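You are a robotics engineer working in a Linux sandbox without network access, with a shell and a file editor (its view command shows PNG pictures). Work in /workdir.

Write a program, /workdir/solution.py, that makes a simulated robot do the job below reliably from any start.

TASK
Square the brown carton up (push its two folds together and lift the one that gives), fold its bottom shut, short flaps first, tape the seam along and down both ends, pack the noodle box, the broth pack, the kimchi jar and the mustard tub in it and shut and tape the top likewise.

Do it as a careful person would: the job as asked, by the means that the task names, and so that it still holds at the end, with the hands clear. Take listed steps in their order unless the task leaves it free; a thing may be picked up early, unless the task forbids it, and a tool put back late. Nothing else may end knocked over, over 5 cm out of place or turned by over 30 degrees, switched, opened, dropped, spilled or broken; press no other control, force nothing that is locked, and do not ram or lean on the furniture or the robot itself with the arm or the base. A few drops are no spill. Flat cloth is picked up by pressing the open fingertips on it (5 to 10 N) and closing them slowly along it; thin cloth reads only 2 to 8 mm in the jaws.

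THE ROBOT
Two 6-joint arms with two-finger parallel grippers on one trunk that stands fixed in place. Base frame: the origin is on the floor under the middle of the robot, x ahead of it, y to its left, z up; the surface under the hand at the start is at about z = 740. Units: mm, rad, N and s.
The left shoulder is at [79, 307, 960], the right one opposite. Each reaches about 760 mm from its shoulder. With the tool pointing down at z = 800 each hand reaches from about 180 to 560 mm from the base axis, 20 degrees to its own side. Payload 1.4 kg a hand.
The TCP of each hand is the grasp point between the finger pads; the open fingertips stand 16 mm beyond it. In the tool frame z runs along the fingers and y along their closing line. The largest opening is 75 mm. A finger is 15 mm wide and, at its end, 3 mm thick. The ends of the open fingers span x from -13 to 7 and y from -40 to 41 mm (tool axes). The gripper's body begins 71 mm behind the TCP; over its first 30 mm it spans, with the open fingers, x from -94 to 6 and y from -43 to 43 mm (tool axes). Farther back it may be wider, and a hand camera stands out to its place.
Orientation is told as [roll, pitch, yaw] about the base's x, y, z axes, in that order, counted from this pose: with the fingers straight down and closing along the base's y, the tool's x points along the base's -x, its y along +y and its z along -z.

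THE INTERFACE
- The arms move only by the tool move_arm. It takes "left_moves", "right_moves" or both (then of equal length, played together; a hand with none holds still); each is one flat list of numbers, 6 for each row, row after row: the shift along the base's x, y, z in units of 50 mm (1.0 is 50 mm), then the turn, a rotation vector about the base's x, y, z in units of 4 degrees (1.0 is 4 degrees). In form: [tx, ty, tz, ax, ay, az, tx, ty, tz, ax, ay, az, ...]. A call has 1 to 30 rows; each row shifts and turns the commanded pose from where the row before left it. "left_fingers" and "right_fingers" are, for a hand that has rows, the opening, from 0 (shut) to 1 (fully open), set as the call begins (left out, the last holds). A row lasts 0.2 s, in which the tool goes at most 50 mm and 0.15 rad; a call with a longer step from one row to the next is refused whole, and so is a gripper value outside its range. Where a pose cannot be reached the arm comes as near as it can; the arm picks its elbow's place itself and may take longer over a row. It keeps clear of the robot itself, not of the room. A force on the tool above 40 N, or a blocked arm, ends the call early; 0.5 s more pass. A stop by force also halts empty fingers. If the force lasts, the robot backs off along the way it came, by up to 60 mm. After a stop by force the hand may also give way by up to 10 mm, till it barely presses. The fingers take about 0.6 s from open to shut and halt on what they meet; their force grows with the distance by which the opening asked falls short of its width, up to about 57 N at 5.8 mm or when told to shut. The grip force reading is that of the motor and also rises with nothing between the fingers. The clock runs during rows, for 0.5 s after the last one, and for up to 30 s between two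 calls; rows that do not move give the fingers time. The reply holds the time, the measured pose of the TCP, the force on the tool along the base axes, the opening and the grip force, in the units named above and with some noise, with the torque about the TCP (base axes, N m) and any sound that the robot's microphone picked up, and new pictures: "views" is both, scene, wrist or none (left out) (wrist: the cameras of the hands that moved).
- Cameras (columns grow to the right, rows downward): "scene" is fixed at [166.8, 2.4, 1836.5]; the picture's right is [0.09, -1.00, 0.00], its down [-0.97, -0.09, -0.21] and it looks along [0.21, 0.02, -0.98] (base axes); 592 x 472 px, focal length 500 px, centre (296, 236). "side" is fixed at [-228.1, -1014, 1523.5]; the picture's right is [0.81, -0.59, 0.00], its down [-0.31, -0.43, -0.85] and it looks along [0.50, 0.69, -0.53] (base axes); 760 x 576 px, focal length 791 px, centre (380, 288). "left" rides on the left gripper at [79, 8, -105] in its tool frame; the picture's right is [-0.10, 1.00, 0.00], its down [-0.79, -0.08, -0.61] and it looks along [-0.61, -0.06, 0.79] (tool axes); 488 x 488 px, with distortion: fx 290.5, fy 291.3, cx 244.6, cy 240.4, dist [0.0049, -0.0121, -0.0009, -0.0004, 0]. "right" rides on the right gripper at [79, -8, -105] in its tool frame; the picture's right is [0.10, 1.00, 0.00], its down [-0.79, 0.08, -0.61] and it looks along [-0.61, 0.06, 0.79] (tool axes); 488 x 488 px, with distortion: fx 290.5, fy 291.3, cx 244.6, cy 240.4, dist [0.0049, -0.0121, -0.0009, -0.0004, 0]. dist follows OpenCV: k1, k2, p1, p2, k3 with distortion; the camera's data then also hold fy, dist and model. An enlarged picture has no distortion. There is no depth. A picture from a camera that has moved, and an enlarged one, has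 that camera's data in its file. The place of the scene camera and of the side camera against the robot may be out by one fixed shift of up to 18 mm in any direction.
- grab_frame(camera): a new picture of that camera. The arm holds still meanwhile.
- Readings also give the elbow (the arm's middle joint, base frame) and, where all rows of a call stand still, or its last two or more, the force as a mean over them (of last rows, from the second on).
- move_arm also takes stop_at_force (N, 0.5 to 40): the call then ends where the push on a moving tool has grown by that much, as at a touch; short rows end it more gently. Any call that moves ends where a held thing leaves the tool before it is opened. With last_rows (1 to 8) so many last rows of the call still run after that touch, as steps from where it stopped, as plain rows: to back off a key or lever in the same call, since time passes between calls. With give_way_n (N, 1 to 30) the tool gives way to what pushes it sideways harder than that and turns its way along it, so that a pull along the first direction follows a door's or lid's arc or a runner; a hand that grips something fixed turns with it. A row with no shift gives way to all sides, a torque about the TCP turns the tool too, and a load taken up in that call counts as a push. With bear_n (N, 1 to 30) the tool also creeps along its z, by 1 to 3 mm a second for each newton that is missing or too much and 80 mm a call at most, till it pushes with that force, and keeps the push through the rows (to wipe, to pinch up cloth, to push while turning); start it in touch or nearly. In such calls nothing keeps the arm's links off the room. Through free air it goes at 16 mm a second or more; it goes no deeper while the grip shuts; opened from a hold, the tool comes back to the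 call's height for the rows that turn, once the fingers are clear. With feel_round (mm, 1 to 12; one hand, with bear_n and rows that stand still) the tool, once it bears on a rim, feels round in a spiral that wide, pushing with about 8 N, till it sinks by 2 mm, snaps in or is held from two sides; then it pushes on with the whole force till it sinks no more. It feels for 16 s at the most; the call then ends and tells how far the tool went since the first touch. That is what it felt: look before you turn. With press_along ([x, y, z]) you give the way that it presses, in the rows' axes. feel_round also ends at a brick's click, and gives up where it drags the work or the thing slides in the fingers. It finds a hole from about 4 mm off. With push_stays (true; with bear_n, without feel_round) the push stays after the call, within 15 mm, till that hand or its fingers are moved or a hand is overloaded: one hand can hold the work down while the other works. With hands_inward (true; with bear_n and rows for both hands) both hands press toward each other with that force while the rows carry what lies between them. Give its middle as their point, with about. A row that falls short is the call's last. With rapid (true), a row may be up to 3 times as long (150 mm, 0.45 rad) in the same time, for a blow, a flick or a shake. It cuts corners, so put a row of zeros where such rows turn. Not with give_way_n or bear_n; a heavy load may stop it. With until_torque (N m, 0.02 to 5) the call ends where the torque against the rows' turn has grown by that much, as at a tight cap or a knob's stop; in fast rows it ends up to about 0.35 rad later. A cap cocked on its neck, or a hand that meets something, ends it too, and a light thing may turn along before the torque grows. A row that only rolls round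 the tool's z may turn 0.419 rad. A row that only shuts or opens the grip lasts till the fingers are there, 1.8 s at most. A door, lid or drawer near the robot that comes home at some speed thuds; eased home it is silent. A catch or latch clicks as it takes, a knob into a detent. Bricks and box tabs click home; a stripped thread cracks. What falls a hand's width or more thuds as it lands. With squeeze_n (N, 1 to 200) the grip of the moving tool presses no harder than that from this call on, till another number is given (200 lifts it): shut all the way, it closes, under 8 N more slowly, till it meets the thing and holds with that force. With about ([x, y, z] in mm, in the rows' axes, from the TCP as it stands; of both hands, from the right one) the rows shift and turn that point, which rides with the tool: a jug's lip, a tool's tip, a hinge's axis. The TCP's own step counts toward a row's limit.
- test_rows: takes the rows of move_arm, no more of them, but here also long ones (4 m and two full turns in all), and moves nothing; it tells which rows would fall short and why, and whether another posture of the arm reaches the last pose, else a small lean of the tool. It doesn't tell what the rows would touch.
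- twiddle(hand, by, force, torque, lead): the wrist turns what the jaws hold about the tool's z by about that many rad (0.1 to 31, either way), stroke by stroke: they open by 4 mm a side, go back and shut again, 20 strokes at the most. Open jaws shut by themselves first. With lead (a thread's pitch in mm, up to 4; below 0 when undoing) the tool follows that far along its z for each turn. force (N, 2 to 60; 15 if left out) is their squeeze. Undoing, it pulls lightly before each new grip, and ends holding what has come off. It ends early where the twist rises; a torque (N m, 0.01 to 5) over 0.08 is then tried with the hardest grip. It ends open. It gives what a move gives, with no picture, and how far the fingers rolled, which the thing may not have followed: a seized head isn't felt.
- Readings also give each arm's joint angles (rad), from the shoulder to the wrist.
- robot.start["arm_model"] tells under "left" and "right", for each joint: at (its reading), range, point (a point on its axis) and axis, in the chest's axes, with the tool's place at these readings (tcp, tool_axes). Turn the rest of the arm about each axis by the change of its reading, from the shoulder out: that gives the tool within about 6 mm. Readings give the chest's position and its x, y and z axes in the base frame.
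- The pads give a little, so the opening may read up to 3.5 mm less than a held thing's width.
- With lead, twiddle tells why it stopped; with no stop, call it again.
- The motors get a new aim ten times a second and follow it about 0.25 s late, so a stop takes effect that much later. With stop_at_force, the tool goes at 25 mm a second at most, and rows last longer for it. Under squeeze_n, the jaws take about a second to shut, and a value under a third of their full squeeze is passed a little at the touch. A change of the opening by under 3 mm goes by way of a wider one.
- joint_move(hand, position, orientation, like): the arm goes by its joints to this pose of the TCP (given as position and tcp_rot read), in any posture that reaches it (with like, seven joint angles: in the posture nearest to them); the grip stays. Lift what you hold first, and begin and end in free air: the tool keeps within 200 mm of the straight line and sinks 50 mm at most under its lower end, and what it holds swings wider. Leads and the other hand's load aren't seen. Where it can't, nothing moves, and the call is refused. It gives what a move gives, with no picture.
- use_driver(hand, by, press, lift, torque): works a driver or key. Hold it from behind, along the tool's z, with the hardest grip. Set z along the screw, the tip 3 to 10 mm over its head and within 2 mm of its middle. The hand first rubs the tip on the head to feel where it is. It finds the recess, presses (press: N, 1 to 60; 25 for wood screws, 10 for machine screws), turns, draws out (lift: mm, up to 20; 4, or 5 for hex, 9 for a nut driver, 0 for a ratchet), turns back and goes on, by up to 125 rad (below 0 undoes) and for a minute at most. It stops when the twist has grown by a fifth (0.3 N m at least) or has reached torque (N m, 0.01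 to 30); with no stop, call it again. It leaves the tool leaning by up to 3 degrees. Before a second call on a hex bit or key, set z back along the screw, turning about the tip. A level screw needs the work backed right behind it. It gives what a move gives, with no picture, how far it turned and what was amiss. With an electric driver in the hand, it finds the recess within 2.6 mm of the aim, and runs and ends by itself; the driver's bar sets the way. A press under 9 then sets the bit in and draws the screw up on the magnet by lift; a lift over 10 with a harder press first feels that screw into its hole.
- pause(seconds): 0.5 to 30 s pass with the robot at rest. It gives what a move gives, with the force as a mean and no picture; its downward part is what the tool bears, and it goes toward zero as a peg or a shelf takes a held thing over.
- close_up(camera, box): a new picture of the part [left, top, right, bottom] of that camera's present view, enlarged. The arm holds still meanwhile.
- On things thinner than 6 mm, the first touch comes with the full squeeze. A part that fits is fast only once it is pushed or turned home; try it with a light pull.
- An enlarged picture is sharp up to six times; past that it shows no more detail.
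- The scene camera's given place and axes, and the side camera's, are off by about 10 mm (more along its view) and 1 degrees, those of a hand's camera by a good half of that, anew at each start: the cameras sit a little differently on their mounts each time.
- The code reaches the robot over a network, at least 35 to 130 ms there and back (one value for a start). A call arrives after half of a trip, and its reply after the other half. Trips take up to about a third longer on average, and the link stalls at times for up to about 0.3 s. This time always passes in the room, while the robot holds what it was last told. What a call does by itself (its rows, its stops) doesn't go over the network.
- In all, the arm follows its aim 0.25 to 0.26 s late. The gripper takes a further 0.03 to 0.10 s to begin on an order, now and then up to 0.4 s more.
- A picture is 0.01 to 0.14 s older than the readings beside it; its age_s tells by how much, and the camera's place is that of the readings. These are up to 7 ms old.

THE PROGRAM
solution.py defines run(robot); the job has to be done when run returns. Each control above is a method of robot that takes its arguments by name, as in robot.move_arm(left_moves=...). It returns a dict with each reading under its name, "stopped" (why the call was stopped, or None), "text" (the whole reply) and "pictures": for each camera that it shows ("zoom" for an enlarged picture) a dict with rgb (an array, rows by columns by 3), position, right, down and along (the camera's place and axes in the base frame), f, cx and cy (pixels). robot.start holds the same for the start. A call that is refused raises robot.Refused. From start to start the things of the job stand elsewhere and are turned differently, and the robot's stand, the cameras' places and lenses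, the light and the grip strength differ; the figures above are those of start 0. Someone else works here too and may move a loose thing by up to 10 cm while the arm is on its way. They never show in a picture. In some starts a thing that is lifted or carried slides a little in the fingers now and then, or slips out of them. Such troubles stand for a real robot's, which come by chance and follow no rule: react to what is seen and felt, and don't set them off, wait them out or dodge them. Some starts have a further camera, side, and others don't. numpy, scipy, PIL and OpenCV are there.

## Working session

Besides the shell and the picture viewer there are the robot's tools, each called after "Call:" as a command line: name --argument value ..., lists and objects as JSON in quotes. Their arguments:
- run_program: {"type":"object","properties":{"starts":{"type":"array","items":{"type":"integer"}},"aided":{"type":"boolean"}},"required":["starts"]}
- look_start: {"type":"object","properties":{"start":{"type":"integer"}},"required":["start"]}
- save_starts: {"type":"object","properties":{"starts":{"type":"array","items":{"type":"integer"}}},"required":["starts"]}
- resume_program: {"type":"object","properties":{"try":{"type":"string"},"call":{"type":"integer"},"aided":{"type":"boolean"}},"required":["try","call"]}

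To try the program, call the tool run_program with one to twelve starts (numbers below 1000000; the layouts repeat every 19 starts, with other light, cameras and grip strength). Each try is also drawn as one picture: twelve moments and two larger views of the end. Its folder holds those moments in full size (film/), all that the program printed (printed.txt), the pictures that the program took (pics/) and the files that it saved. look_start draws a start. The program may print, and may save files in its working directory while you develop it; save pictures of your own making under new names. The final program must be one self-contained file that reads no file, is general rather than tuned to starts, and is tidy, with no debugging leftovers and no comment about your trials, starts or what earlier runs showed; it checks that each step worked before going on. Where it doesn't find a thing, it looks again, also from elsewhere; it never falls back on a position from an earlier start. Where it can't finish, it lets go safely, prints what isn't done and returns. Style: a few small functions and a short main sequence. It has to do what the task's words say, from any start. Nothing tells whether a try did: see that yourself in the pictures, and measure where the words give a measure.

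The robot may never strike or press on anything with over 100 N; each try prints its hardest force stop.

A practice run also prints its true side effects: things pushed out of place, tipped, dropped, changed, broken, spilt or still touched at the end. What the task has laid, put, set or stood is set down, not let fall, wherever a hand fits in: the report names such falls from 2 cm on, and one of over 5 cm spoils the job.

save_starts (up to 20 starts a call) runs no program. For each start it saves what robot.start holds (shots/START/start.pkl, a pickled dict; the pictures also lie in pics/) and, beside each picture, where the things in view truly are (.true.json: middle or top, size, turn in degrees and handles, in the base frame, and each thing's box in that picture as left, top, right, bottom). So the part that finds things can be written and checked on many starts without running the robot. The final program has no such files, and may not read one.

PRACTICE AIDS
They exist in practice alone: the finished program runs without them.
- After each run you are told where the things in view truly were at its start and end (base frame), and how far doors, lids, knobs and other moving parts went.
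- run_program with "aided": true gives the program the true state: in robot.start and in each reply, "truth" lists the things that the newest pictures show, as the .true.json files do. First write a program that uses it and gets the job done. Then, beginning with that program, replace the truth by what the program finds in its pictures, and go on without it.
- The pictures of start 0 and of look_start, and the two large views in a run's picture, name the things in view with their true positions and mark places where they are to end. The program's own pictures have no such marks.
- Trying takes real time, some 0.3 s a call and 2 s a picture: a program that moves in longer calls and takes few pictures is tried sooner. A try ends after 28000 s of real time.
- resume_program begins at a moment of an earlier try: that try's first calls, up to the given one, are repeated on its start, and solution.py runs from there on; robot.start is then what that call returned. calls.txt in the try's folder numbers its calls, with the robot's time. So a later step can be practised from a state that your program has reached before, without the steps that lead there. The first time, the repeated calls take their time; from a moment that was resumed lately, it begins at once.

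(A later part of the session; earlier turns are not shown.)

Call:
run_program --starts '[141,145,146,147,148,149,150,151,156,157,160,161]' --aided false

```text
start 141: the program ran to its end; ended at 1065 s after 498 calls; force stops 0; side effects: none; picture: runs/091_start141/film.png
truly, at the start (base frame, mm): brown carton middle [305.0, -16.0, 742.0], turned -78.0 degrees; noodle box middle [541.0, 230.0, 757.0], turned -3.0 degrees; brown carton inside top [256.0, -26.0, 818.0], turned -78.0 degrees; broth pack middle [497.0, 374.0, 772.0], turned 140.0 degrees; kimchi jar middle [381.0, 232.0, 770.0], turned -80.0 degrees; mustard tub middle [249.0, 254.0, 760.0], turned 129.0 degrees; brown carton front bottom flap middle [213.0, -35.0, 742.0], turned to 0.0 degrees (shut 90.0, open 0.0); brown carton left wall middle [297.0, 19.0, 748.0], turned to 2.0 degrees (shut 90.0, open 0.0); brown carton left bottom flap middle [209.0, 0.0, 748.0], turned to 0.0 degrees (shut 90.0, open 0.0); brown carton back wall middle [336.0, -162.0, 751.0], turned to 178.0 degrees (shut 90.0, open 0.0); brown carton back bottom flap middle [245.0, -182.0, 751.0], turned to 0.0 degrees (shut 90.0, open 0.0); brown carton left top flap middle [385.0, 38.0, 748.0], turned to 0.0 degrees (shut 90.0, open 0.0); brown carton front top flap middle [396.0, 4.0, 742.0], turned to 0.0 degrees (shut 90.0, open 0.0); brown carton right wall middle [344.0, -197.0, 744.0], turned to 2.0 degrees (shut 90.0, open 0.0); brown carton right bottom flap middle [256.0, -215.0, 744.0], turned to -0.0 degrees (shut 90.0, open 0.0); splash pan middle [325.0, 410.0, 749.0], turned -78.0 degrees
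truly, at the end (base frame, mm): brown carton middle [442.0, -16.0, 797.0], turned -33.0 degrees; noodle box middle [415.0, -59.0, 764.0], turned -35.0 degrees; brown carton inside top [400.0, -80.0, 748.0], turned -33.0 degrees; broth pack middle [376.0, -116.0, 777.0], turned -35.0 degrees; mustard tub middle [381.0, -114.0, 829.0], turned -135.0 degrees; tie ring middle [308.0, 585.0, 746.0], turned -45.0 degrees; splash pan middle [325.0, 410.0, 749.0], turned -78.0 degrees; pickled radish pot middle [205.0, -745.0, 763.0], turned -90.0 degrees; kimchi pot middle [115.0, -745.0, 763.0], turned -90.0 degrees; bean sprout pot middle [295.0, -745.0, 763.0], turned -90.0 degrees; seaweed pot middle [205.0, -835.0, 763.0], turned -90.0 degrees; black bean pot middle [115.0, -835.0, 763.0], turned -90.0 degrees; red tape gun middle [414.0, -363.0, 769.0], turned 9.0 degrees; cup washer foot middle [485.0, 535.0, 759.0], turned -90.0 degrees; spinach pot middle [295.0, -835.0, 763.0], turned -90.0 degrees
truly, parts that move: brown carton front bottom flap turns from 90 (shut) to 0 (open) degrees: 0 at the start, -1.4 to 90.5 on the way, 90 at the end; brown carton left wall turns from 90 (shut) to 0 (open) degrees: 2 at the start, 2 to 135 on the way, 87.4 at the end; brown carton left bottom flap turns from 90 (shut) to 0 (open) degrees: 0 at the start, 0 to 160.5 on the way, 89.7 at the end; brown carton back wall turns from 90 (shut) to 0 (open) degrees: 178 at the start, 45 to 178 on the way, 92.6 at the end; brown carton back bottom flap turns from 90 (shut) to 0 (open) degrees: 0 at the start, -31.2 to 90.5 on the way, 90 at the end; brown carton left top flap turns from 90 (shut) to 0 (open) degrees: 0 at the start, -1.5 to 160.6 on the way, 96.9 at the end; brown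 carton front top flap turns from 90 (shut) to 0 (open) degrees: 0 at the start, -34.8 to 90.5 on the way, 90.5 at the end; brown carton right wall turns from 90 (shut) to 0 (open) degrees: 2 at the start, 2 to 135 on the way, 87.4 at the end

start 145: the program ran to its end; ended at 850 s after 377 calls; force stops 0; side effects: none; picture: runs/091_start145/film.png
truly, at the start (base frame, mm): brown carton middle [523.0, -176.0, 742.0], turned -90.0 degrees; noodle box middle [423.0, 11.0, 757.0], turned -6.0 degrees; brown carton inside top [474.0, -176.0, 818.0], turned -90.0 degrees; broth pack middle [664.0, 64.0, 772.0], turned -131.0 degrees; kimchi jar middle [407.0, 102.0, 770.0], turned -3.0 degrees; mustard tub middle [571.0, 70.0, 760.0], turned -36.0 degrees; tie ring middle [408.0, 435.0, 746.0], turned -45.0 degrees; brown carton back bottom flap middle [430.0, -327.0, 751.0], turned to 0.0 degrees (shut 90.0, open 0.0); brown carton front bottom flap middle [429.0, -177.0, 742.0], turned to 0.0 degrees (shut 90.0, open 0.0); brown carton left bottom flap middle [433.0, -141.0, 748.0], turned to 0.0 degrees (shut 90.0, open 0.0); brown carton right bottom flap middle [434.0, -362.0, 744.0], turned to -0.0 degrees (shut 90.0, open 0.0); splash pan middle [425.0, 260.0, 749.0], turned -78.0 degrees; brown carton back wall middle [524.0, -326.0, 751.0], turned to 178.0 degrees (shut 90.0, open 0.0); brown carton left wall middle [523.0, -141.0, 748.0], turned to 2.0 degrees (shut 90.0, open 0.0); brown carton right wall middle [524.0, -361.0, 744.0], turned to 2.0 degrees (shut 90.0, open 0.0); cup washer foot middle [585.0, 385.0, 759.0], turned -90.0 degrees
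truly, at the end (base frame, mm): brown carton middle [422.0, -75.0, 742.0], turned -92.0 degrees; noodle box middle [608.0, 166.0, 757.0], turned 37.0 degrees; brown carton inside top [372.0, -73.0, 818.0], turned -92.0 degrees; broth pack middle [494.0, 327.0, 789.0], turned -112.0 degrees; kimchi jar middle [347.0, 179.0, 770.0], turned -18.0 degrees; mustard tub middle [586.0, 219.0, 760.0], turned -26.0 degrees; tie ring middle [408.0, 435.0, 746.0], turned -45.0 degrees; brown carton right bottom flap middle [327.0, -257.0, 744.0], turned to -0.0 degrees (shut 90.0, open 0.0); brown carton back bottom flap middle [324.0, -222.0, 751.0], turned to 0.0 degrees (shut 90.0, open 0.0); red tape gun middle [509.0, -515.0, 769.0], turned -4.0 degrees; splash pan middle [426.0, 260.0, 749.0], turned -78.0 degrees; brown carton right wall middle [417.0, -260.0, 744.0], turned to 2.0 degrees (shut 90.0, open 0.0)
truly, parts that move: brown carton back bottom flap turns from 90 (shut) to 0 (open) degrees: 0 at the start, 0 to 0 on the way, 0 at the end; brown carton front bottom flap turns from 90 (shut) to 0 (open) degrees: 0 at the start, 0 to 0 on the way, 0 at the end; brown carton left bottom flap turns from 90 (shut) to 0 (open) degrees: 0 at the start, 0 to 0 on the way, 0 at the end; brown carton right bottom flap turns from 90 (shut) to 0 (open) degrees: -0 at the start, -0 to -0 on the way, -0 at the end; brown carton back wall turns from 90 (shut) to 0 (open) degrees: 178 at the start, 178 to 178 on the way, 178 at the end; brown carton left wall turns from 90 (shut) to 0 (open) degrees: 2 at the start, 2 to 2 on the way, 2 at the end; brown carton right wall turns from 90 (shut) to 0 (open) degrees: 2 at the start, 2 to 2 on the way, 2 at the end; brown carton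 left top flap turns from 90 (shut) to 0 (open) degrees: 0 at the start, 0 to 0 on the way, 0 at the end
imchi jar from where it seems to be
Mishap: there is no room to move the kimchi jar from where it seems to be
Mishap: there is no room to move the kimchi jar from where it seems to be
Mishap: there is no room to move the kimchi jar from where it seems to be
Mishap: it failed 8 times
Mishap: there is no room to move the kimchi jar from where it seems to be
Mishap: there is no room to move the kimchi jar from where it seems to be
Mishap: there is no room to move the kimchi jar from where it seems to be
Mishap: there is no room to move the kimchi jar from where it seems to be
Mishap: there is no room to move the kimchi jar from where it seems to be
Mishap: there is no room to move the kimchi jar from where it seems to be
Mishap: there is no room to move the kimchi jar from where it seems to be
Mishap: there is no room to move the kimchi jar from where it seems to be
Mishap: it failed 8 times
Mishap: there is no room to move the kimchi jar from where it seems to be
Mishap: there is no room to move the kimchi jar from where it seems to be
Mishap: there is no room to move the kimchi jar from where it seems to be
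Mishap: there is no room to move the kimchi jar from where it seems to be
Mishap: there is no room to move the kimchi jar from where it seems to be
Mishap: there is no room to move the kimchi jar from where it seems to be
Mishap: there is no room to move the kimchi jar from where it seems to be
Mishap: there is no room to move the kimchi jar from where it seems to be
Mishap: it failed 8 times
Mishap: there is no room to move the kimchi jar from where it seems to be
Mishap: there is no room to move the kimchi jar from where it seems to be
Mishap: there is no room to move the kimchi jar from where it seems to be
Mishap: there is no room to move the kimchi jar from where it seems to be
Mishap: there is no room to move the kimchi jar from where it seems to be
Mishap: there is no room to move the kimchi jar from where it seems to be
Mishap: there is no room to move the kimchi jar from where it seems to be
Mishap: there is no room to move the kimchi jar from where it seems to be
Mishap: it failed 8 times
Stopped, as the carton stayed as it was. Not done: square the carton up, stand it bottom up, fold the short bottom flaps, fold the long bottom flaps, tape the bottom, turn the carton over, pack the noodle box, pack the broth pack, pack the kimchi jar, pack the mustard tub, fold the short top flaps, fold the long top flaps, tape the top, put the tape gun back.

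start 146: the program ran to its end; ended at 1138 s after 517 calls; force stops 0; side effects: none; picture: runs/091_start146/film.png
truly, at the start (base frame, mm): noodle box middle [390.0, 156.0, 757.0], turned 3.0 degrees; brown carton inside top [400.0, -99.0, 818.0], turned -99.0 degrees; broth pack middle [420.0, 87.0, 772.0], turned 168.0 degrees; kimchi jar middle [580.0, 58.0, 770.0], turned 4.0 degrees; mustard tub middle [569.0, 207.0, 760.0], turned 83.0 degrees; tie ring middle [358.0, 485.0, 746.0], turned -45.0 degrees; brown carton back bottom flap middle [333.0, -240.0, 751.0], turned to 0.0 degrees (shut 90.0, open 0.0); brown carton front bottom flap middle [356.0, -92.0, 742.0], turned to 0.0 degrees (shut 90.0, open 0.0); brown carton left bottom flap middle [365.0, -58.0, 748.0], turned to 0.0 degrees (shut 90.0, open 0.0); brown carton right bottom flap middle [331.0, -275.0, 744.0], turned to -0.0 degrees (shut 90.0, open 0.0); splash pan middle [375.0, 310.0, 749.0], turned -78.0 degrees; brown carton back wall middle [425.0, -255.0, 751.0], turned to 178.0 degrees (shut 90.0, open 0.0); brown carton left wall middle [454.0, -72.0, 748.0], turned to 2.0 degrees (shut 90.0, open 0.0); brown carton right wall middle [420.0, -289.0, 744.0], turned to 2.0 degrees (shut 90.0, open 0.0); cup washer foot middle [535.0, 435.0, 759.0], turned -90.0 degrees; brown carton back top flap middle [518.0, -269.0, 751.0], turned to 0.0 degrees (shut 90.0, open 0.0)
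truly, at the end (base frame, mm): brown carton middle [451.0, -101.0, 797.0], turned -40.0 degrees; noodle box middle [415.0, -137.0, 764.0], turned -40.0 degrees; brown carton inside top [402.0, -160.0, 748.0], turned -40.0 degrees; broth pack middle [374.0, -191.0, 777.0], turned 139.0 degrees; kimchi jar middle [417.0, -145.0, 811.0], turned -14.0 degrees; mustard tub middle [379.0, -193.0, 829.0], turned -27.0 degrees; tie ring middle [358.0, 485.0, 746.0], turned -45.0 degrees; red tape gun middle [435.0, -469.0, 769.0], turned -2.0 degrees; kimchi pot middle [165.0, -845.0, 763.0], turned -90.0 degrees; splash pan middle [375.0, 310.0, 749.0], turned -78.0 degrees; pickled radish pot middle [255.0, -845.0, 763.0], turned -90.0 degrees; brown carton back wall middle [358.0, -223.0, 797.0], turned to 92.6 degrees (shut 90.0, open 0.0); brown carton back top flap middle [382.0, -194.0, 853.0], turned to 90.2 degrees (shut 90.0, open 0.0); bean sprout pot middle [345.0, -845.0, 763.0], turned -90.0 degrees
truly, parts that move: brown carton back bottom flap turns from 90 (shut) to 0 (open) degrees: 0 at the start, -31 to 90.5 on the way, 90 at the end; brown carton front bottom flap turns from 90 (shut) to 0 (open) degrees: 0 at the start, 0 to 90.5 on the way, 90 at the end; brown carton left bottom flap turns from 90 (shut) to 0 (open) degrees: 0 at the start, 0 to 157.5 on the way, 89.7 at the end; brown carton right bottom flap turns from 90 (shut) to 0 (open) degrees: -0 at the start, -0 to 159.3 on the way, 89.7 at the end; brown carton back wall turns from 90 (shut) to 0 (open) degrees: 178 at the start, 45 to 178 on the way, 92.6 at the end; brown carton left wall turns from 90 (shut) to 0 (open) degrees: 2 at the start, 2 to 135 on the way, 87.4 at the end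; brown carton right wall turns from 90 (shut) to 0 (open) degrees: 2 at the start, 2 to 135 on the way, 87.4 at the end; brown carton back top flap turns from 90 (shut) to 0 (open) degrees: 0 at the start, -0.6 to 90.4 on the way, 90.2 at the end

start 147: the program ran to its end; ended at 1060 s after 490 calls; force stops 0; side effects: none; picture: runs/091_start147/film.png
truly, at the start (base frame, mm): brown carton middle [421.0, -81.0, 742.0], turned -80.0 degrees; noodle box middle [388.0, 186.0, 757.0], turned -2.0 degrees; brown carton inside top [373.0, -90.0, 818.0], turned -80.0 degrees; broth pack middle [364.0, 107.0, 772.0], turned -45.0 degrees; kimchi jar middle [534.0, 184.0, 770.0], turned -59.0 degrees; mustard tub middle [548.0, 276.0, 760.0], turned -20.0 degrees; brown carton front bottom flap middle [329.0, -97.0, 742.0], turned to 0.0 degrees (shut 90.0, open 0.0); brown carton left bottom flap middle [327.0, -62.0, 748.0], turned to 0.0 degrees (shut 90.0, open 0.0); brown carton back bottom flap middle [354.0, -245.0, 751.0], turned to 0.0 degrees (shut 90.0, open 0.0); tie ring middle [358.0, 535.0, 746.0], turned -45.0 degrees; brown carton left wall middle [416.0, -47.0, 748.0], turned to 2.0 degrees (shut 90.0, open 0.0); brown carton right bottom flap middle [364.0, -279.0, 744.0], turned to -0.0 degrees (shut 90.0, open 0.0); splash pan middle [375.0, 360.0, 749.0], turned -78.0 degrees; brown carton back wall middle [447.0, -229.0, 751.0], turned to 178.0 degrees (shut 90.0, open 0.0); brown carton right wall middle [453.0, -264.0, 744.0], turned to 2.0 degrees (shut 90.0, open 0.0); brown carton left top flap middle [504.0, -32.0, 748.0], turned to 0.0 degrees (shut 90.0, open 0.0)
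truly, at the end (base frame, mm): brown carton middle [464.0, -103.0, 797.0], turned -44.0 degrees; noodle box middle [422.0, -141.0, 764.0], turned -45.0 degrees; brown carton inside top [410.0, -158.0, 748.0], turned -44.0 degrees; broth pack middle [381.0, -185.0, 775.0], turned 140.0 degrees; kimchi jar middle [427.0, -139.0, 811.0], turned -84.0 degrees; mustard tub middle [391.0, -185.0, 827.0], turned -133.0 degrees; tie ring middle [358.0, 535.0, 746.0], turned -45.0 degrees; splash pan middle [375.0, 360.0, 749.0], turned -78.0 degrees; kimchi pot middle [165.0, -795.0, 763.0], turned -90.0 degrees; pickled radish pot middle [255.0, -795.0, 763.0], turned -90.0 degrees; bean sprout pot middle [345.0, -795.0, 763.0], turned -90.0 degrees; brown carton back wall middle [361.0, -217.0, 797.0], turned to 92.4 degrees (shut 90.0, open 0.0); brown carton back top flap middle [387.0, -190.0, 853.0], turned to 90.2 degrees (shut 90.0, open 0.0); cup washer foot middle [535.0, 485.0, 759.0], turned -90.0 degrees; black bean pot middle [165.0, -885.0, 763.0], turned -90.0 degrees; seaweed pot middle [255.0, -885.0, 763.0], turned -90.0 degrees
truly, parts that move: brown carton front bottom flap turns from 90 (shut) to 0 (open) degrees: 0 at the start, -1.3 to 90.8 on the way, 90 at the end; brown carton left bottom flap turns from 90 (shut) to 0 (open) degrees: 0 at the start, 0 to 162 on the way, 89.7 at the end; brown carton back bottom flap turns from 90 (shut) to 0 (open) degrees: 0 at the start, -36.7 to 90.5 on the way, 90 at the end; brown carton left wall turns from 90 (shut) to 0 (open) degrees: 2 at the start, 2 to 135 on the way, 87.6 at the end; brown carton right bottom flap turns from 90 (shut) to 0 (open) degrees: -0 at the start, -0 to 160.3 on the way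, 89.7 at the end; brown carton back wall turns from 90 (shut) to 0 (open) degrees: 178 at the start, 45 to 178 on the way, 92.4 at the end; brown carton right wall turns from 90 (shut) to 0 (open) degrees: 2 at the start, 2 to 135 on the way, 87.6 at the end; brown carton left top flap turns from 90 (shut) to 0 (open) degrees: 0 at the start, -0.2 to 152.6 on the way, 92.2 at the end

start 148: the program ran to its end; ended at 1011 s after 487 calls; force stops 0; side effects: none; picture: runs/091_start148/film.png
truly, at the start (base frame, mm): brown carton middle [350.0, -75.0, 742.0], turned -90.0 degrees; noodle box middle [262.0, 141.0, 757.0], turned 130.0 degrees; brown carton inside top [300.0, -75.0, 818.0], turned -90.0 degrees; broth pack middle [524.0, 200.0, 772.0], turned -65.0 degrees; kimchi jar middle [439.0, 129.0, 770.0], turned 57.0 degrees; mustard tub middle [421.0, 262.0, 760.0], turned -29.0 degrees; tie ring middle [258.0, 535.0, 746.0], turned -45.0 degrees; brown carton front bottom flap middle [256.0, -75.0, 742.0], turned to 0.0 degrees (shut 90.0, open 0.0); brown carton back wall middle [350.0, -225.0, 751.0], turned to 178.0 degrees (shut 90.0, open 0.0); brown carton left wall middle [350.0, -40.0, 748.0], turned to 2.0 degrees (shut 90.0, open 0.0); brown carton left bottom flap middle [260.0, -40.0, 748.0], turned to 0.0 degrees (shut 90.0, open 0.0); brown carton back bottom flap middle [256.0, -225.0, 751.0], turned to 0.0 degrees (shut 90.0, open 0.0); splash pan middle [275.0, 360.0, 749.0], turned -78.0 degrees; brown carton right wall middle [350.0, -260.0, 744.0], turned to 2.0 degrees (shut 90.0, open 0.0); brown carton right bottom flap middle [260.0, -260.0, 744.0], turned to -0.0 degrees (shut 90.0, open 0.0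); brown carton front top flap middle [444.0, -75.0, 742.0], turned to 0.0 degrees (shut 90.0, open 0.0)
truly, at the end (base frame, mm): brown carton middle [448.0, -98.0, 797.0], turned -38.0 degrees; noodle box middle [413.0, -143.0, 764.0], turned 140.0 degrees; brown carton inside top [401.0, -158.0, 748.0], turned -38.0 degrees; broth pack middle [377.0, -190.0, 775.0], turned 141.0 degrees; kimchi jar middle [415.0, -149.0, 811.0], turned 39.0 degrees; mustard tub middle [383.0, -194.0, 827.0], turned 84.0 degrees; tie ring middle [258.0, 535.0, 746.0], turned -45.0 degrees; red tape gun middle [370.0, -451.0, 769.0], turned 7.0 degrees; splash pan middle [275.0, 360.0, 749.0], turned -78.0 degrees; pickled radish pot middle [155.0, -795.0, 763.0], turned -90.0 degrees; bean sprout pot middle [245.0, -795.0, 763.0], turned -90.0 degrees; cup washer foot middle [435.0, 485.0, 759.0], turned -90.0 degrees; kimchi pot middle [65.0, -795.0, 763.0], turned -90.0 degrees; brown carton back wall middle [359.0, -223.0, 797.0], turned to 92.5 degrees (shut 90.0, open 0.0); brown carton back top flap middle [382.0, -193.0, 853.0], turned to 90.2 degrees (shut 90.0, open 0.0); seaweed pot middle [155.0, -885.0, 763.0], turned -90.0 degrees
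truly, parts that move: brown carton front bottom flap turns from 90 (shut) to 0 (open) degrees: 0 at the start, 0 to 90.4 on the way, 90 at the end; brown carton back wall turns from 90 (shut) to 0 (open) degrees: 178 at the start, 45 to 178 on the way, 92.5 at the end; brown carton left wall turns from 90 (shut) to 0 (open) degrees: 2 at the start, 2 to 135 on the way, 87.5 at the end; brown carton left bottom flap turns from 90 (shut) to 0 (open) degrees: 0 at the start, 0 to 154.9 on the way, 89.7 at the end; brown carton back bottom flap turns from 90 (shut) to 0 (open) degrees: 0 at the start, -34.3 to 90.5 on the way, 90 at the end; brown carton right wall turns from 90 (shut) to 0 (open) degrees: 2 at the start, 2 to 135.1 on the way, 87.5 at the end; brown carton right bottom flap turns from 90 (shut) to 0 (open) degrees: -0 at the start, -0 to 160.1 on the way, 89.7 at the end; brown carton front top flap turns from 90 (shut) to 0 (open) degrees: 0 at the start, -32.3 to 90.4 on the way, 90.4 at the end

start 149: the program ran to its end; ended at 1064 s after 482 calls; force stops 0; side effects: none; picture: runs/091_start149/film.png
truly, at the start (base frame, mm): brown carton middle [305.0, -181.0, 742.0], turned -86.0 degrees; noodle box middle [423.0, 191.0, 757.0], turned 87.0 degrees; brown carton inside top [256.0, -184.0, 818.0], turned -86.0 degrees; broth pack middle [367.0, 9.0, 772.0], turned 45.0 degrees; kimchi jar middle [210.0, 10.0, 770.0], turned 156.0 degrees; mustard tub middle [519.0, 44.0, 760.0], turned -37.0 degrees; tie ring middle [258.0, 435.0, 746.0], turned -45.0 degrees; brown carton left wall middle [302.0, -146.0, 748.0], turned to 2.0 degrees (shut 90.0, open 0.0); brown carton front top flap middle [399.0, -173.0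, 742.0], turned to 0.0 degrees (shut 90.0, open 0.0); brown carton left top flap middle [392.0, -139.0, 748.0], turned to 0.0 degrees (shut 90.0, open 0.0); brown carton back wall middle [317.0, -330.0, 751.0], turned to 178.0 degrees (shut 90.0, open 0.0); brown carton back top flap middle [410.0, -323.0, 751.0], turned to 0.0 degrees (shut 90.0, open 0.0); brown carton front bottom flap middle [212.0, -188.0, 742.0], turned to 0.0 degrees (shut 90.0, open 0.0); brown carton left bottom flap middle [213.0, -153.0, 748.0], turned to 0.0 degrees (shut 90.0, open 0.0); cup washer foot middle [435.0, 385.0, 759.0], turned -90.0 degrees; splash pan middle [275.0, 260.0, 749.0], turned -78.0 degrees
truly, at the end (base frame, mm): brown carton middle [445.0, -105.0, 797.0], turned -39.0 degrees; noodle box middle [411.0, -149.0, 764.0], turned 141.0 degrees; brown carton inside top [397.0, -165.0, 748.0], turned -39.0 degrees; broth pack middle [373.0, -192.0, 777.0], turned 142.0 degrees; kimchi jar middle [407.0, -145.0, 811.0], turned -143.0 degrees; mustard tub middle [375.0, -194.0, 829.0], turned -106.0 degrees; tie ring middle [258.0, 435.0, 746.0], turned -45.0 degrees; red tape gun middle [350.0, -512.0, 769.0], turned 7.0 degrees; splash pan middle [275.0, 260.0, 749.0], turned -78.0 degrees; brown carton back wall middle [353.0, -228.0, 797.0], turned to 92.6 degrees (shut 90.0, open 0.0); cup washer foot middle [435.0, 385.0, 759.0], turned -90.0 degrees; brown carton back top flap middle [377.0, -199.0, 853.0], turned to 90.2 degrees (shut 90.0, open 0.0); brown carton right top flap middle [456.0, -215.0, 846.0], turned to 95.0 degrees (shut 90.0, open 0.0)
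truly, parts that move: brown carton left wall turns from 90 (shut) to 0 (open) degrees: 2 at the start, 2 to 135 on the way, 87.4 at the end; brown carton front top flap turns from 90 (shut) to 0 (open) degrees: 0 at the start, -30.1 to 90.5 on the way, 90.5 at the end; brown carton left top flap turns from 90 (shut) to 0 (open) degrees: 0 at the start, 0 to 159 on the way, 96.1 at the end; brown carton back wall turns from 90 (shut) to 0 (open) degrees: 178 at the start, 45 to 178 on the way, 92.6 at the end; brown carton back top flap turns from 90 (shut) to 0 (open) degrees: 0 at the start, 0 to 90.5 on the way, 90.2 at the end; brown carton front bottom flap turns from 90 (shut) to 0 (open) degrees: 0 at the start, 0 to 90.5 on the way, 90 at the end; brown carton left bottom flap turns from 90 (shut) to 0 (open) degrees: 0 at the start, 0 to 158.5 on the way, 89.7 at the end; brown carton back bottom flap turns from 90 (shut) to 0 (open) degrees: 0 at the start, -32.3 to 90.6 on the way, 90 at the end

start 150: the program ran to its end; ended at 1062 s after 493 calls; force stops 0; side effects: none; picture: runs/091_start150/film.png
truly, at the start (base frame, mm): brown carton middle [261.0, -154.0, 742.0], turned -74.0 degrees; noodle box middle [337.0, 89.0, 757.0], turned 82.0 degrees; brown carton inside top [213.0, -168.0, 818.0], turned -74.0 degrees; broth pack middle [252.0, 158.0, 772.0], turned -115.0 degrees; kimchi jar middle [449.0, 85.0, 770.0], turned -114.0 degrees; mustard tub middle [420.0, 224.0, 760.0], turned 29.0 degrees; brown carton left wall middle [251.0, -120.0, 748.0], turned to 2.0 degrees (shut 90.0, open 0.0); brown carton left top flap middle [337.0, -96.0, 748.0], turned to 0.0 degrees (shut 90.0, open 0.0); brown carton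 front top flap middle [351.0, -128.0, 742.0], turned to 0.0 degrees (shut 90.0, open 0.0); brown carton back wall middle [302.0, -298.0, 751.0], turned to 178.0 degrees (shut 90.0, open 0.0); brown carton left bottom flap middle [165.0, -145.0, 748.0], turned to 0.0 degrees (shut 90.0, open 0.0); brown carton front bottom flap middle [170.0, -180.0, 742.0], turned to 0.0 degrees (shut 90.0, open 0.0); brown carton back top flap middle [392.0, -272.0, 751.0], turned to 0.0 degrees (shut 90.0, open 0.0); brown carton back bottom flap middle [212.0, -324.0, 751.0], turned to 0.0 degrees (shut 90.0, open 0.0); brown carton right wall middle [312.0, -332.0, 744.0], turned to 2.0 degrees (shut 90.0, open 0.0); brown carton right bottom flap middle [225.0, -357.0, 744.0], turned to -0.0 degrees (shut 90.0, open 0.0)
truly, at the end (base frame, mm): brown carton middle [436.0, -117.0, 797.0], turned -35.0 degrees; noodle box middle [397.0, -157.0, 764.0], turned 145.0 degrees; brown carton inside top [392.0, -180.0, 748.0], turned -35.0 degrees; broth pack middle [362.0, -208.0, 775.0], turned -30.0 degrees; kimchi jar middle [403.0, -160.0, 811.0], turned -128.0 degrees; mustard tub middle [369.0, -209.0, 827.0], turned 144.0 degrees; tie ring middle [258.0, 485.0, 746.0], turned -45.0 degrees; red tape gun middle [374.0, -464.0, 769.0], turned 0.0 degrees; splash pan middle [275.0, 310.0, 749.0], turned -78.0 degrees; brown carton back wall middle [344.0, -240.0, 797.0], turned to 87.9 degrees (shut 90.0, open 0.0); cup washer foot middle [435.0, 435.0, 759.0], turned -90.0 degrees; brown carton back top flap middle [366.0, -209.0, 853.0], turned to 90.1 degrees (shut 90.0, open 0.0); pickled radish pot middle [155.0, -845.0, 763.0], turned -90.0 degrees; bean sprout pot middle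 [245.0, -845.0, 763.0], turned -90.0 degrees; kimchi pot middle [65.0, -845.0, 763.0], turned -90.0 degrees; brown carton right top flap middle [451.0, -219.0, 848.0], turned to 92.1 degrees (shut 90.0, open 0.0)
truly, parts that move: brown carton left wall turns from 90 (shut) to 0 (open) degrees: 2 at the start, 2 to 135 on the way, 92.1 at the end; brown carton left top flap turns from 90 (shut) to 0 (open) degrees: 0 at the start, -1.5 to 152.3 on the way, 91.8 at the end; brown carton front top flap turns from 90 (shut) to 0 (open) degrees: 0 at the start, -18.9 to 90.4 on the way, 90.4 at the end; brown carton back wall turns from 90 (shut) to 0 (open) degrees: 178 at the start, 45 to 178 on the way, 87.9 at the end; brown carton left bottom flap turns from 90 (shut) to 0 (open) degrees: 0 at the start, 0 to 154 on the way, 89.7 at the end; brown carton front bottom flap turns from 90 (shut) to 0 (open) degrees: 0 at the start, 0 to 90.5 on the way, 90 at the end; brown carton back top flap turns from 90 (shut) to 0 (open) degrees: 0 at the start, -0.7 to 90.4 on the way, 90.1 at the end; brown carton back bottom flap turns from 90 (shut) to 0 (open) degrees: 0 at the start, -30 to 90.5 on the way, 90 at the end

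start 151: the program ran to its end; ended at 1096 s after 515 calls; force stops 0; side effects: none; picture: runs/091_start151/film.png
truly, at the start (base frame, mm): brown carton middle [286.0, -141.0, 742.0], turned -59.0 degrees; noodle box middle [278.0, 154.0, 757.0], turned 15.0 degrees; brown carton inside top [244.0, -167.0, 818.0], turned -59.0 degrees; broth pack middle [210.0, 42.0, 772.0], turned 109.0 degrees; kimchi jar middle [428.0, 83.0, 770.0], turned 166.0 degrees; mustard tub middle [452.0, 171.0, 760.0], turned -173.0 degrees; brown carton back wall middle [364.0, -269.0, 751.0], turned to 178.0 degrees (shut 90.0, open 0.0); brown carton back top flap middle [444.0, -221.0, 751.0], turned to 0.0 degrees (shut 90.0, open 0.0); brown carton back bottom flap middle [283.0, -318.0, 751.0], turned to 0.0 degrees (shut 90.0, open 0.0); brown carton left wall middle [268.0, -111.0, 748.0], turned to 2.0 degrees (shut 90.0, open 0.0); brown carton left top flap middle [345.0, -64.0, 748.0], turned to 0.0 degrees (shut 90.0, open 0.0); brown carton right top flap middle [459.0, -253.0, 744.0], turned to -0.0 degrees (shut 90.0, open 0.0); brown carton front top flap middle [366.0, -92.0, 742.0], turned to 0.0 degrees (shut 90.0, open 0.0); brown carton right bottom flap middle [305.0, -346.0, 744.0], turned to -0.0 degrees (shut 90.0, open 0.0); brown carton front bottom flap middle [206.0, -189.0, 742.0], turned to 0.0 degrees (shut 90.0, open 0.0); brown carton left bottom flap middle [191.0, -157.0, 748.0], turned to 0.0 degrees (shut 90.0, open 0.0)
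truly, at the end (base frame, mm): brown carton middle [443.0, -106.0, 797.0], turned -37.0 degrees; noodle box middle [407.0, -149.0, 764.0], turned 143.0 degrees; brown carton inside top [397.0, -167.0, 748.0], turned -37.0 degrees; broth pack middle [366.0, -202.0, 775.0], turned 145.0 degrees; kimchi jar middle [408.0, -148.0, 811.0], turned 150.0 degrees; mustard tub middle [379.0, -200.0, 827.0], turned 80.0 degrees; tie ring middle [258.0, 485.0, 746.0], turned -45.0 degrees; red tape gun middle [358.0, -485.0, 769.0], turned 14.0 degrees; splash pan middle [275.0, 310.0, 749.0], turned -78.0 degrees; brown carton back wall middle [353.0, -231.0, 797.0], turned to 91.3 degrees (shut 90.0, open 0.0); cup washer foot middle [435.0, 435.0, 759.0], turned -90.0 degrees; brown carton back top flap middle [376.0, -200.0, 853.0], turned to 90.3 degrees (shut 90.0, open 0.0); pickled radish pot middle [155.0, -845.0, 763.0], turned -90.0 degrees; bean sprout pot middle [245.0, -845.0, 763.0], turned -90.0 degrees; kimchi pot middle [65.0, -845.0, 763.0], turned -90.0 degrees; brown carton right top flap middle [456.0, -214.0, 845.0], turned to 96.0 degrees (shut 90.0, open 0.0)
truly, parts that move: brown carton back wall turns from 90 (shut) to 0 (open) degrees: 178 at the start, 45 to 178 on the way, 91.3 at the end; brown carton back top flap turns from 90 (shut) to 0 (open) degrees: 0 at the start, -0.5 to 90.7 on the way, 90.3 at the end; brown carton back bottom flap turns from 90 (shut) to 0 (open) degrees: 0 at the start, -32.6 to 90.8 on the way, 90 at the end; brown carton left wall turns from 90 (shut) to 0 (open) degrees: 2 at the start, 2 to 135 on the way, 88.7 at the end; brown carton left top flap turns from 90 (shut) to 0 (open) degrees: 0 at the start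, -1.5 to 152.2 on the way, 97.2 at the end; brown carton right top flap turns from 90 (shut) to 0 (open) degrees: -0 at the start, -0 to 159 on the way, 96 at the end; brown carton front top flap turns from 90 (shut) to 0 (open) degrees: 0 at the start, -30.7 to 90.7 on the way, 90.6 at the end; brown carton right bottom flap turns from 90 (shut) to 0 (open) degrees: -0 at the start, -0 to 163.2 on the way, 89.7 at the end

start 156: the program ran to its end; ended at 1122 s after 516 calls; force stops 0; side effects: none; picture: runs/091_start156/film.png
truly, at the start (base frame, mm): noodle box middle [443.0, 39.0, 757.0], turned 176.0 degrees; brown carton inside top [366.0, -161.0, 818.0], turned -103.0 degrees; broth pack middle [626.0, 5.0, 772.0], turned 102.0 degrees; kimchi jar middle [528.0, 176.0, 770.0], turned 160.0 degrees; mustard tub middle [299.0, 38.0, 760.0], turned 73.0 degrees; brown carton front bottom flap middle [323.0, -152.0, 742.0], turned to 0.0 degrees (shut 90.0, open 0.0); tie ring middle [358.0, 435.0, 746.0], turned -45.0 degrees; brown carton left bottom flap middle [335.0, -118.0, 748.0], turned to 0.0 degrees (shut 90.0, open 0.0); brown carton left wall middle [422.0, -138.0, 748.0], turned to 2.0 degrees (shut 90.0, open 0.0); brown carton back bottom flap middle [290.0, -298.0, 751.0], turned to 0.0 degrees (shut 90.0, open 0.0); brown carton back wall middle [382.0, -318.0, 751.0], turned to 178.0 degrees (shut 90.0, open 0.0); brown carton right bottom flap middle [286.0, -333.0, 744.0], turned to -0.0 degrees (shut 90.0, open 0.0); brown carton right wall middle [374.0, -353.0, 744.0], turned to 2.0 degrees (shut 90.0, open 0.0); brown carton left top flap middle [510.0, -158.0, 748.0], turned to 0.0 degrees (shut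 90.0, open 0.0); brown carton front top flap middle [506.0, -193.0, 742.0], turned to 0.0 degrees (shut 90.0, open 0.0); brown carton back top flap middle [473.0, -339.0, 751.0], turned to 0.0 degrees (shut 90.0, open 0.0)
truly, at the end (base frame, mm): brown carton middle [450.0, -105.0, 797.0], turned -39.0 degrees; noodle box middle [414.0, -145.0, 764.0], turned 141.0 degrees; brown carton inside top [401.0, -165.0, 748.0], turned -39.0 degrees; broth pack middle [377.0, -199.0, 775.0], turned 142.0 degrees; mustard tub middle [378.0, -195.0, 827.0], turned -35.0 degrees; tie ring middle [358.0, 435.0, 746.0], turned -45.0 degrees; red tape gun middle [439.0, -548.0, 769.0], turned 7.0 degrees; brown carton back wall middle [358.0, -228.0, 797.0], turned to 92.5 degrees (shut 90.0, open 0.0); brown carton back top flap middle [382.0, -199.0, 853.0], turned to 90.1 degrees (shut 90.0, open 0.0); splash pan middle [375.0, 260.0, 749.0], turned -78.0 degrees; kimchi pot middle [165.0, -895.0, 763.0], turned -90.0 degrees
truly, parts that move: brown carton front bottom flap turns from 90 (shut) to 0 (open) degrees: 0 at the start, 0 to 90.4 on the way, 90 at the end; brown carton left bottom flap turns from 90 (shut) to 0 (open) degrees: 0 at the start, 0 to 154.2 on the way, 89.7 at the end; brown carton left wall turns from 90 (shut) to 0 (open) degrees: 2 at the start, 2 to 135 on the way, 87.5 at the end; brown carton back bottom flap turns from 90 (shut) to 0 (open) degrees: 0 at the start, -34.1 to 90.5 on the way, 90 at the end; brown carton back wall turns from 90 (shut) to 0 (open) degrees: 178 at the start, 45 to 178 on the way, 92.5 at the end; brown carton right bottom flap turns from 90 (shut) to 0 (open) degrees: -0 at the start, -0 to 159.1 on the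 way, 89.7 at the end; brown carton right wall turns from 90 (shut) to 0 (open) degrees: 2 at the start, 2 to 135 on the way, 87.5 at the end; brown carton left top flap turns from 90 (shut) to 0 (open) degrees: 0 at the start, -1.4 to 152.4 on the way, 92.3 at the end

start 157: the program ran to its end; ended at 1033 s after 482 calls; force stops 0; side effects: none; picture: runs/091_start157/film.png
truly, at the start (base frame, mm): brown carton middle [441.0, -66.0, 742.0], turned -87.0 degrees; noodle box middle [378.0, 216.0, 757.0], turned -6.0 degrees; brown carton inside top [391.0, -69.0, 818.0], turned -87.0 degrees; broth pack middle [317.0, 135.0, 772.0], turned -85.0 degrees; kimchi jar middle [607.0, 116.0, 770.0], turned 74.0 degrees; mustard tub middle [513.0, 119.0, 760.0], turned 41.0 degrees; brown carton front bottom flap middle [347.0, -70.0, 742.0], turned to 0.0 degrees (shut 90.0, open 0.0); brown carton back bottom flap middle [354.0, -220.0, 751.0], turned to 0.0 degrees (shut 90.0, open 0.0); brown carton left bottom flap middle [349.0, -35.0, 748.0], turned to 0.0 degrees (shut 90.0, open 0.0); brown carton right bottom flap middle [359.0, -255.0, 744.0], turned to -0.0 degrees (shut 90.0, open 0.0); brown carton back wall middle [448.0, -216.0, 751.0], turned to 178.0 degrees (shut 90.0, open 0.0); brown carton left wall middle [439.0, -31.0, 748.0], turned to 2.0 degrees (shut 90.0, open 0.0); brown carton right wall middle [449.0, -251.0, 744.0], turned to 2.0 degrees (shut 90.0, open 0.0); splash pan middle [375.0, 360.0, 749.0], turned -78.0 degrees; brown carton left top flap middle [529.0, -27.0, 748.0], turned to 0.0 degrees (shut 90.0, open 0.0); brown carton front top flap middle [535.0, -62.0, 742.0], turned to 0.0 degrees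 (shut 90.0, open 0.0)
truly, at the end (base frame, mm): brown carton middle [444.0, -94.0, 797.0], turned -34.0 degrees; noodle box middle [410.0, -139.0, 764.0], turned -34.0 degrees; brown carton inside top [401.0, -158.0, 748.0], turned -34.0 degrees; broth pack middle [376.0, -193.0, 777.0], turned -32.0 degrees; kimchi jar middle [412.0, -139.0, 811.0], turned 62.0 degrees; mustard tub middle [381.0, -192.0, 829.0], turned -64.0 degrees; tie ring middle [358.0, 535.0, 746.0], turned -45.0 degrees; kimchi pot middle [165.0, -795.0, 763.0], turned -90.0 degrees; pickled radish pot middle [255.0, -795.0, 763.0], turned -90.0 degrees; red tape gun middle [441.0, -443.0, 769.0], turned 4.0 degrees; splash pan middle [375.0, 360.0, 749.0], turned -78.0 degrees; bean sprout pot middle [345.0, -795.0, 763.0], turned -90.0 degrees; brown carton back wall middle [363.0, -225.0, 797.0], turned to 92.5 degrees (shut 90.0, open 0.0); brown carton back top flap middle [385.0, -194.0, 853.0], turned to 90.1 degrees (shut 90.0, open 0.0); black bean pot middle [165.0, -885.0, 763.0], turned -90.0 degrees; seaweed pot middle [255.0, -885.0, 763.0], turned -90.0 degrees
truly, parts that move: brown carton front bottom flap turns from 90 (shut) to 0 (open) degrees: 0 at the start, 0 to 90.4 on the way, 90 at the end; brown carton back bottom flap turns from 90 (shut) to 0 (open) degrees: 0 at the start, -35.1 to 90.4 on the way, 90 at the end; brown carton left bottom flap turns from 90 (shut) to 0 (open) degrees: 0 at the start, 0 to 151.3 on the way, 89.7 at the end; brown carton right bottom flap turns from 90 (shut) to 0 (open) degrees: -0 at the start, -0 to 156.9 on the way, 89.7 at the end; brown carton back wall turns from 90 (shut) to 0 (open) degrees: 178 at the start, 45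 to 178 on the way, 92.5 at the end; brown carton left wall turns from 90 (shut) to 0 (open) degrees: 2 at the start, 2 to 135.1 on the way, 87.5 at the end; brown carton right wall turns from 90 (shut) to 0 (open) degrees: 2 at the start, 2 to 135.1 on the way, 87.5 at the end; brown carton left top flap turns from 90 (shut) to 0 (open) degrees: 0 at the start, -0.6 to 151.9 on the way, 91.3 at the end

start 160: the program ran to its end; ended at 1163 s after 561 calls; force stops 0; side effects: none; picture: runs/091_start160/film.png
truly, at the start (base frame, mm): brown carton middle [305.0, -16.0, 742.0], turned -78.0 degrees; noodle box middle [541.0, 230.0, 757.0], turned -3.0 degrees; brown carton inside top [256.0, -26.0, 818.0], turned -78.0 degrees; broth pack middle [497.0, 374.0, 772.0], turned 140.0 degrees; kimchi jar middle [381.0, 232.0, 770.0], turned -80.0 degrees; mustard tub middle [249.0, 254.0, 760.0], turned 129.0 degrees; brown carton left wall middle [297.0, 19.0, 748.0], turned to 2.0 degrees (shut 90.0, open 0.0); brown carton left bottom flap middle [209.0, 0.0, 748.0], turned to 0.0 degrees (shut 90.0, open 0.0); brown carton front bottom flap middle [213.0, -35.0, 742.0], turned to 0.0 degrees (shut 90.0, open 0.0); brown carton left top flap middle [385.0, 38.0, 748.0], turned to 0.0 degrees (shut 90.0, open 0.0); brown carton front top flap middle [396.0, 4.0, 742.0], turned to 0.0 degrees (shut 90.0, open 0.0); splash pan middle [325.0, 410.0, 749.0], turned -78.0 degrees; brown carton back wall middle [336.0, -162.0, 751.0], turned to 178.0 degrees (shut 90.0, open 0.0); brown carton back bottom flap middle [245.0, -182.0, 751.0], turned to 0.0 degrees (shut 90.0, open 0.0); brown carton back top flap middle [428.0, -142.0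, 751.0], turned to 0.0 degrees (shut 90.0, open 0.0); brown carton right wall middle [344.0, -197.0, 744.0], turned to 2.0 degrees (shut 90.0, open 0.0)
truly, at the end (base frame, mm): brown carton middle [447.0, -27.0, 797.0], turned -36.0 degrees; noodle box middle [415.0, -70.0, 764.0], turned 142.0 degrees; brown carton inside top [401.0, -89.0, 748.0], turned -36.0 degrees; broth pack middle [375.0, -125.0, 777.0], turned 145.0 degrees; mustard tub middle [380.0, -122.0, 829.0], turned -136.0 degrees; tie ring middle [308.0, 585.0, 746.0], turned -45.0 degrees; splash pan middle [325.0, 410.0, 749.0], turned -78.0 degrees; pickled radish pot middle [205.0, -745.0, 763.0], turned -90.0 degrees; kimchi pot middle [115.0, -745.0, 763.0], turned -90.0 degrees; bean sprout pot middle [295.0, -745.0, 763.0], turned -90.0 degrees; red tape gun middle [411.0, -364.0, 769.0], turned 9.0 degrees; seaweed pot middle [205.0, -835.0, 763.0], turned -90.0 degrees; black bean pot middle [115.0, -835.0, 763.0], turned -90.0 degrees; cup washer foot middle [485.0, 535.0, 759.0], turned -90.0 degrees; spinach pot middle [295.0, -835.0, 763.0], turned -90.0 degrees
truly, parts that move: brown carton left wall turns from 90 (shut) to 0 (open) degrees: 2 at the start, 2 to 135 on the way, 87.4 at the end; brown carton left bottom flap turns from 90 (shut) to 0 (open) degrees: 0 at the start, 0 to 158.7 on the way, 89.7 at the end; brown carton front bottom flap turns from 90 (shut) to 0 (open) degrees: 0 at the start, -1.5 to 90.5 on the way, 90 at the end; brown carton left top flap turns from 90 (shut) to 0 (open) degrees: 0 at the start, -1.5 to 152.5 on the way, 91.9 at the end; brown carton front top flap turns from 90 (shut) to 0 (open) degrees: 0 at the start, -39.8 to 90.4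 on the way, 90.4 at the end; brown carton back wall turns from 90 (shut) to 0 (open) degrees: 178 at the start, 45 to 178 on the way, 92.6 at the end; brown carton back bottom flap turns from 90 (shut) to 0 (open) degrees: 0 at the start, -39.2 to 90.5 on the way, 90 at the end; brown carton back top flap turns from 90 (shut) to 0 (open) degrees: 0 at the start, -2.3 to 90.5 on the way, 90.2 at the end
Mishap: the kimchi jar is not where it was

start 161: the program ran to its end; ended at 1127 s after 525 calls; force stops 0; side effects: none; picture: runs/091_start161/film.png
truly, at the start (base frame, mm): brown carton middle [452.0, -174.0, 742.0], turned -90.0 degrees; noodle box middle [439.0, 121.0, 757.0], turned 1.0 degrees; brown carton inside top [402.0, -175.0, 818.0], turned -90.0 degrees; broth pack middle [373.0, 21.0, 772.0], turned -75.0 degrees; kimchi jar middle [485.0, -4.0, 770.0], turned -62.0 degrees; mustard tub middle [613.0, 77.0, 760.0], turned 56.0 degrees; tie ring middle [358.0, 435.0, 746.0], turned -45.0 degrees; brown carton left bottom flap middle [362.0, -140.0, 748.0], turned to 0.0 degrees (shut 90.0, open 0.0); brown carton front bottom flap middle [358.0, -175.0, 742.0], turned to 0.0 degrees (shut 90.0, open 0.0); splash pan middle [375.0, 260.0, 749.0], turned -78.0 degrees; brown carton back bottom flap middle [359.0, -325.0, 751.0], turned to 0.0 degrees (shut 90.0, open 0.0); brown carton left wall middle [452.0, -139.0, 748.0], turned to 2.0 degrees (shut 90.0, open 0.0); brown carton right bottom flap middle [363.0, -360.0, 744.0], turned to -0.0 degrees (shut 90.0, open 0.0); cup washer foot middle [535.0, 385.0, 759.0], turned -90.0 degrees; brown carton back wall middle [453.0, -324.0, 751.0], turned to 178.0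 degrees (shut 90.0, open 0.0); brown carton right wall middle [453.0, -360.0, 744.0], turned to 2.0 degrees (shut 90.0, open 0.0)
truly, at the end (base frame, mm): brown carton middle [465.0, -108.0, 797.0], turned -42.0 degrees; noodle box middle [423.0, -148.0, 764.0], turned -37.0 degrees; brown carton inside top [415.0, -166.0, 748.0], turned -42.0 degrees; broth pack middle [388.0, -194.0, 775.0], turned -37.0 degrees; kimchi jar middle [433.0, -151.0, 811.0], turned -62.0 degrees; mustard tub middle [394.0, -199.0, 827.0], turned -55.0 degrees; tie ring middle [358.0, 435.0, 746.0], turned -45.0 degrees; red tape gun middle [430.0, -511.0, 769.0], turned 13.0 degrees; splash pan middle [375.0, 260.0, 749.0], turned -78.0 degrees; brown carton back wall middle [368.0, -228.0, 797.0], turned to 92.6 degrees (shut 90.0, open 0.0); brown carton back top flap middle [394.0, -199.0, 853.0], turned to 90.2 degrees (shut 90.0, open 0.0); kimchi pot middle [165.0, -895.0, 763.0], turned -90.0 degrees; pickled radish pot middle [255.0, -895.0, 763.0], turned -90.0 degrees
truly, parts that move: brown carton left bottom flap turns from 90 (shut) to 0 (open) degrees: 0 at the start, 0 to 161.8 on the way, 89.7 at the end; brown carton front bottom flap turns from 90 (shut) to 0 (open) degrees: 0 at the start, 0 to 90.5 on the way, 90 at the end; brown carton back bottom flap turns from 90 (shut) to 0 (open) degrees: 0 at the start, -36.2 to 90.5 on the way, 90 at the end; brown carton left wall turns from 90 (shut) to 0 (open) degrees: 2 at the start, 2 to 135 on the way, 87.4 at the end; brown carton right bottom flap turns from 90 (shut) to 0 (open) degrees: -0 at the start, -0 to 158.8 on the way, 89.7 at the end; brown carton back wall turns from 90 (shut) to 0 (open)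 degrees: 178 at the start, 45 to 178 on the way, 92.6 at the end; brown carton right wall turns from 90 (shut) to 0 (open) degrees: 2 at the start, 2 to 135 on the way, 87.4 at the end; brown carton left top flap turns from 90 (shut) to 0 (open) degrees: 0 at the start, -1.1 to 152.4 on the way, 92 at the end
```

```bash
cd /workdir; python3 tools/tapes.py 091; for d in runs/091_*; do echo "== $d"; uniq -c $d/printed.txt | head -12; done
```

```text
== runs/091_start141
== runs/091_start145
      1 Mishap: the fingertips are not in sight
      1 Mishap: the kimchi jar is not where it was
      2 Mishap: the mustard tub is not where it was
      1 Mishap: the kimchi jar is not where it was
      1 Mishap: stopped in row 9 (left hand): the held thing left the tool; the commanded pose is now the measured one
      8 Mishap: there is no room to move the kimchi jar from where it seems to be
      1 Mishap: it failed 8 times
      1 Mishap: the mustard tub is not where it was
      8 Mishap: there is no room to move the kimchi jar from where it seems to be
      1 Mishap: it failed 8 times
      8 Mishap: there is no room to move the kimchi jar from where it seems to be
      1 Mishap: it failed 8 times
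== runs/091_start146
== runs/091_start147
== runs/091_start148
== runs/091_start149
== runs/091_start150
== runs/091_start151
== runs/091_start156
== runs/091_start157
== runs/091_start160
      1 Mishap: the kimchi jar is not where it was
== runs/091_start161
```

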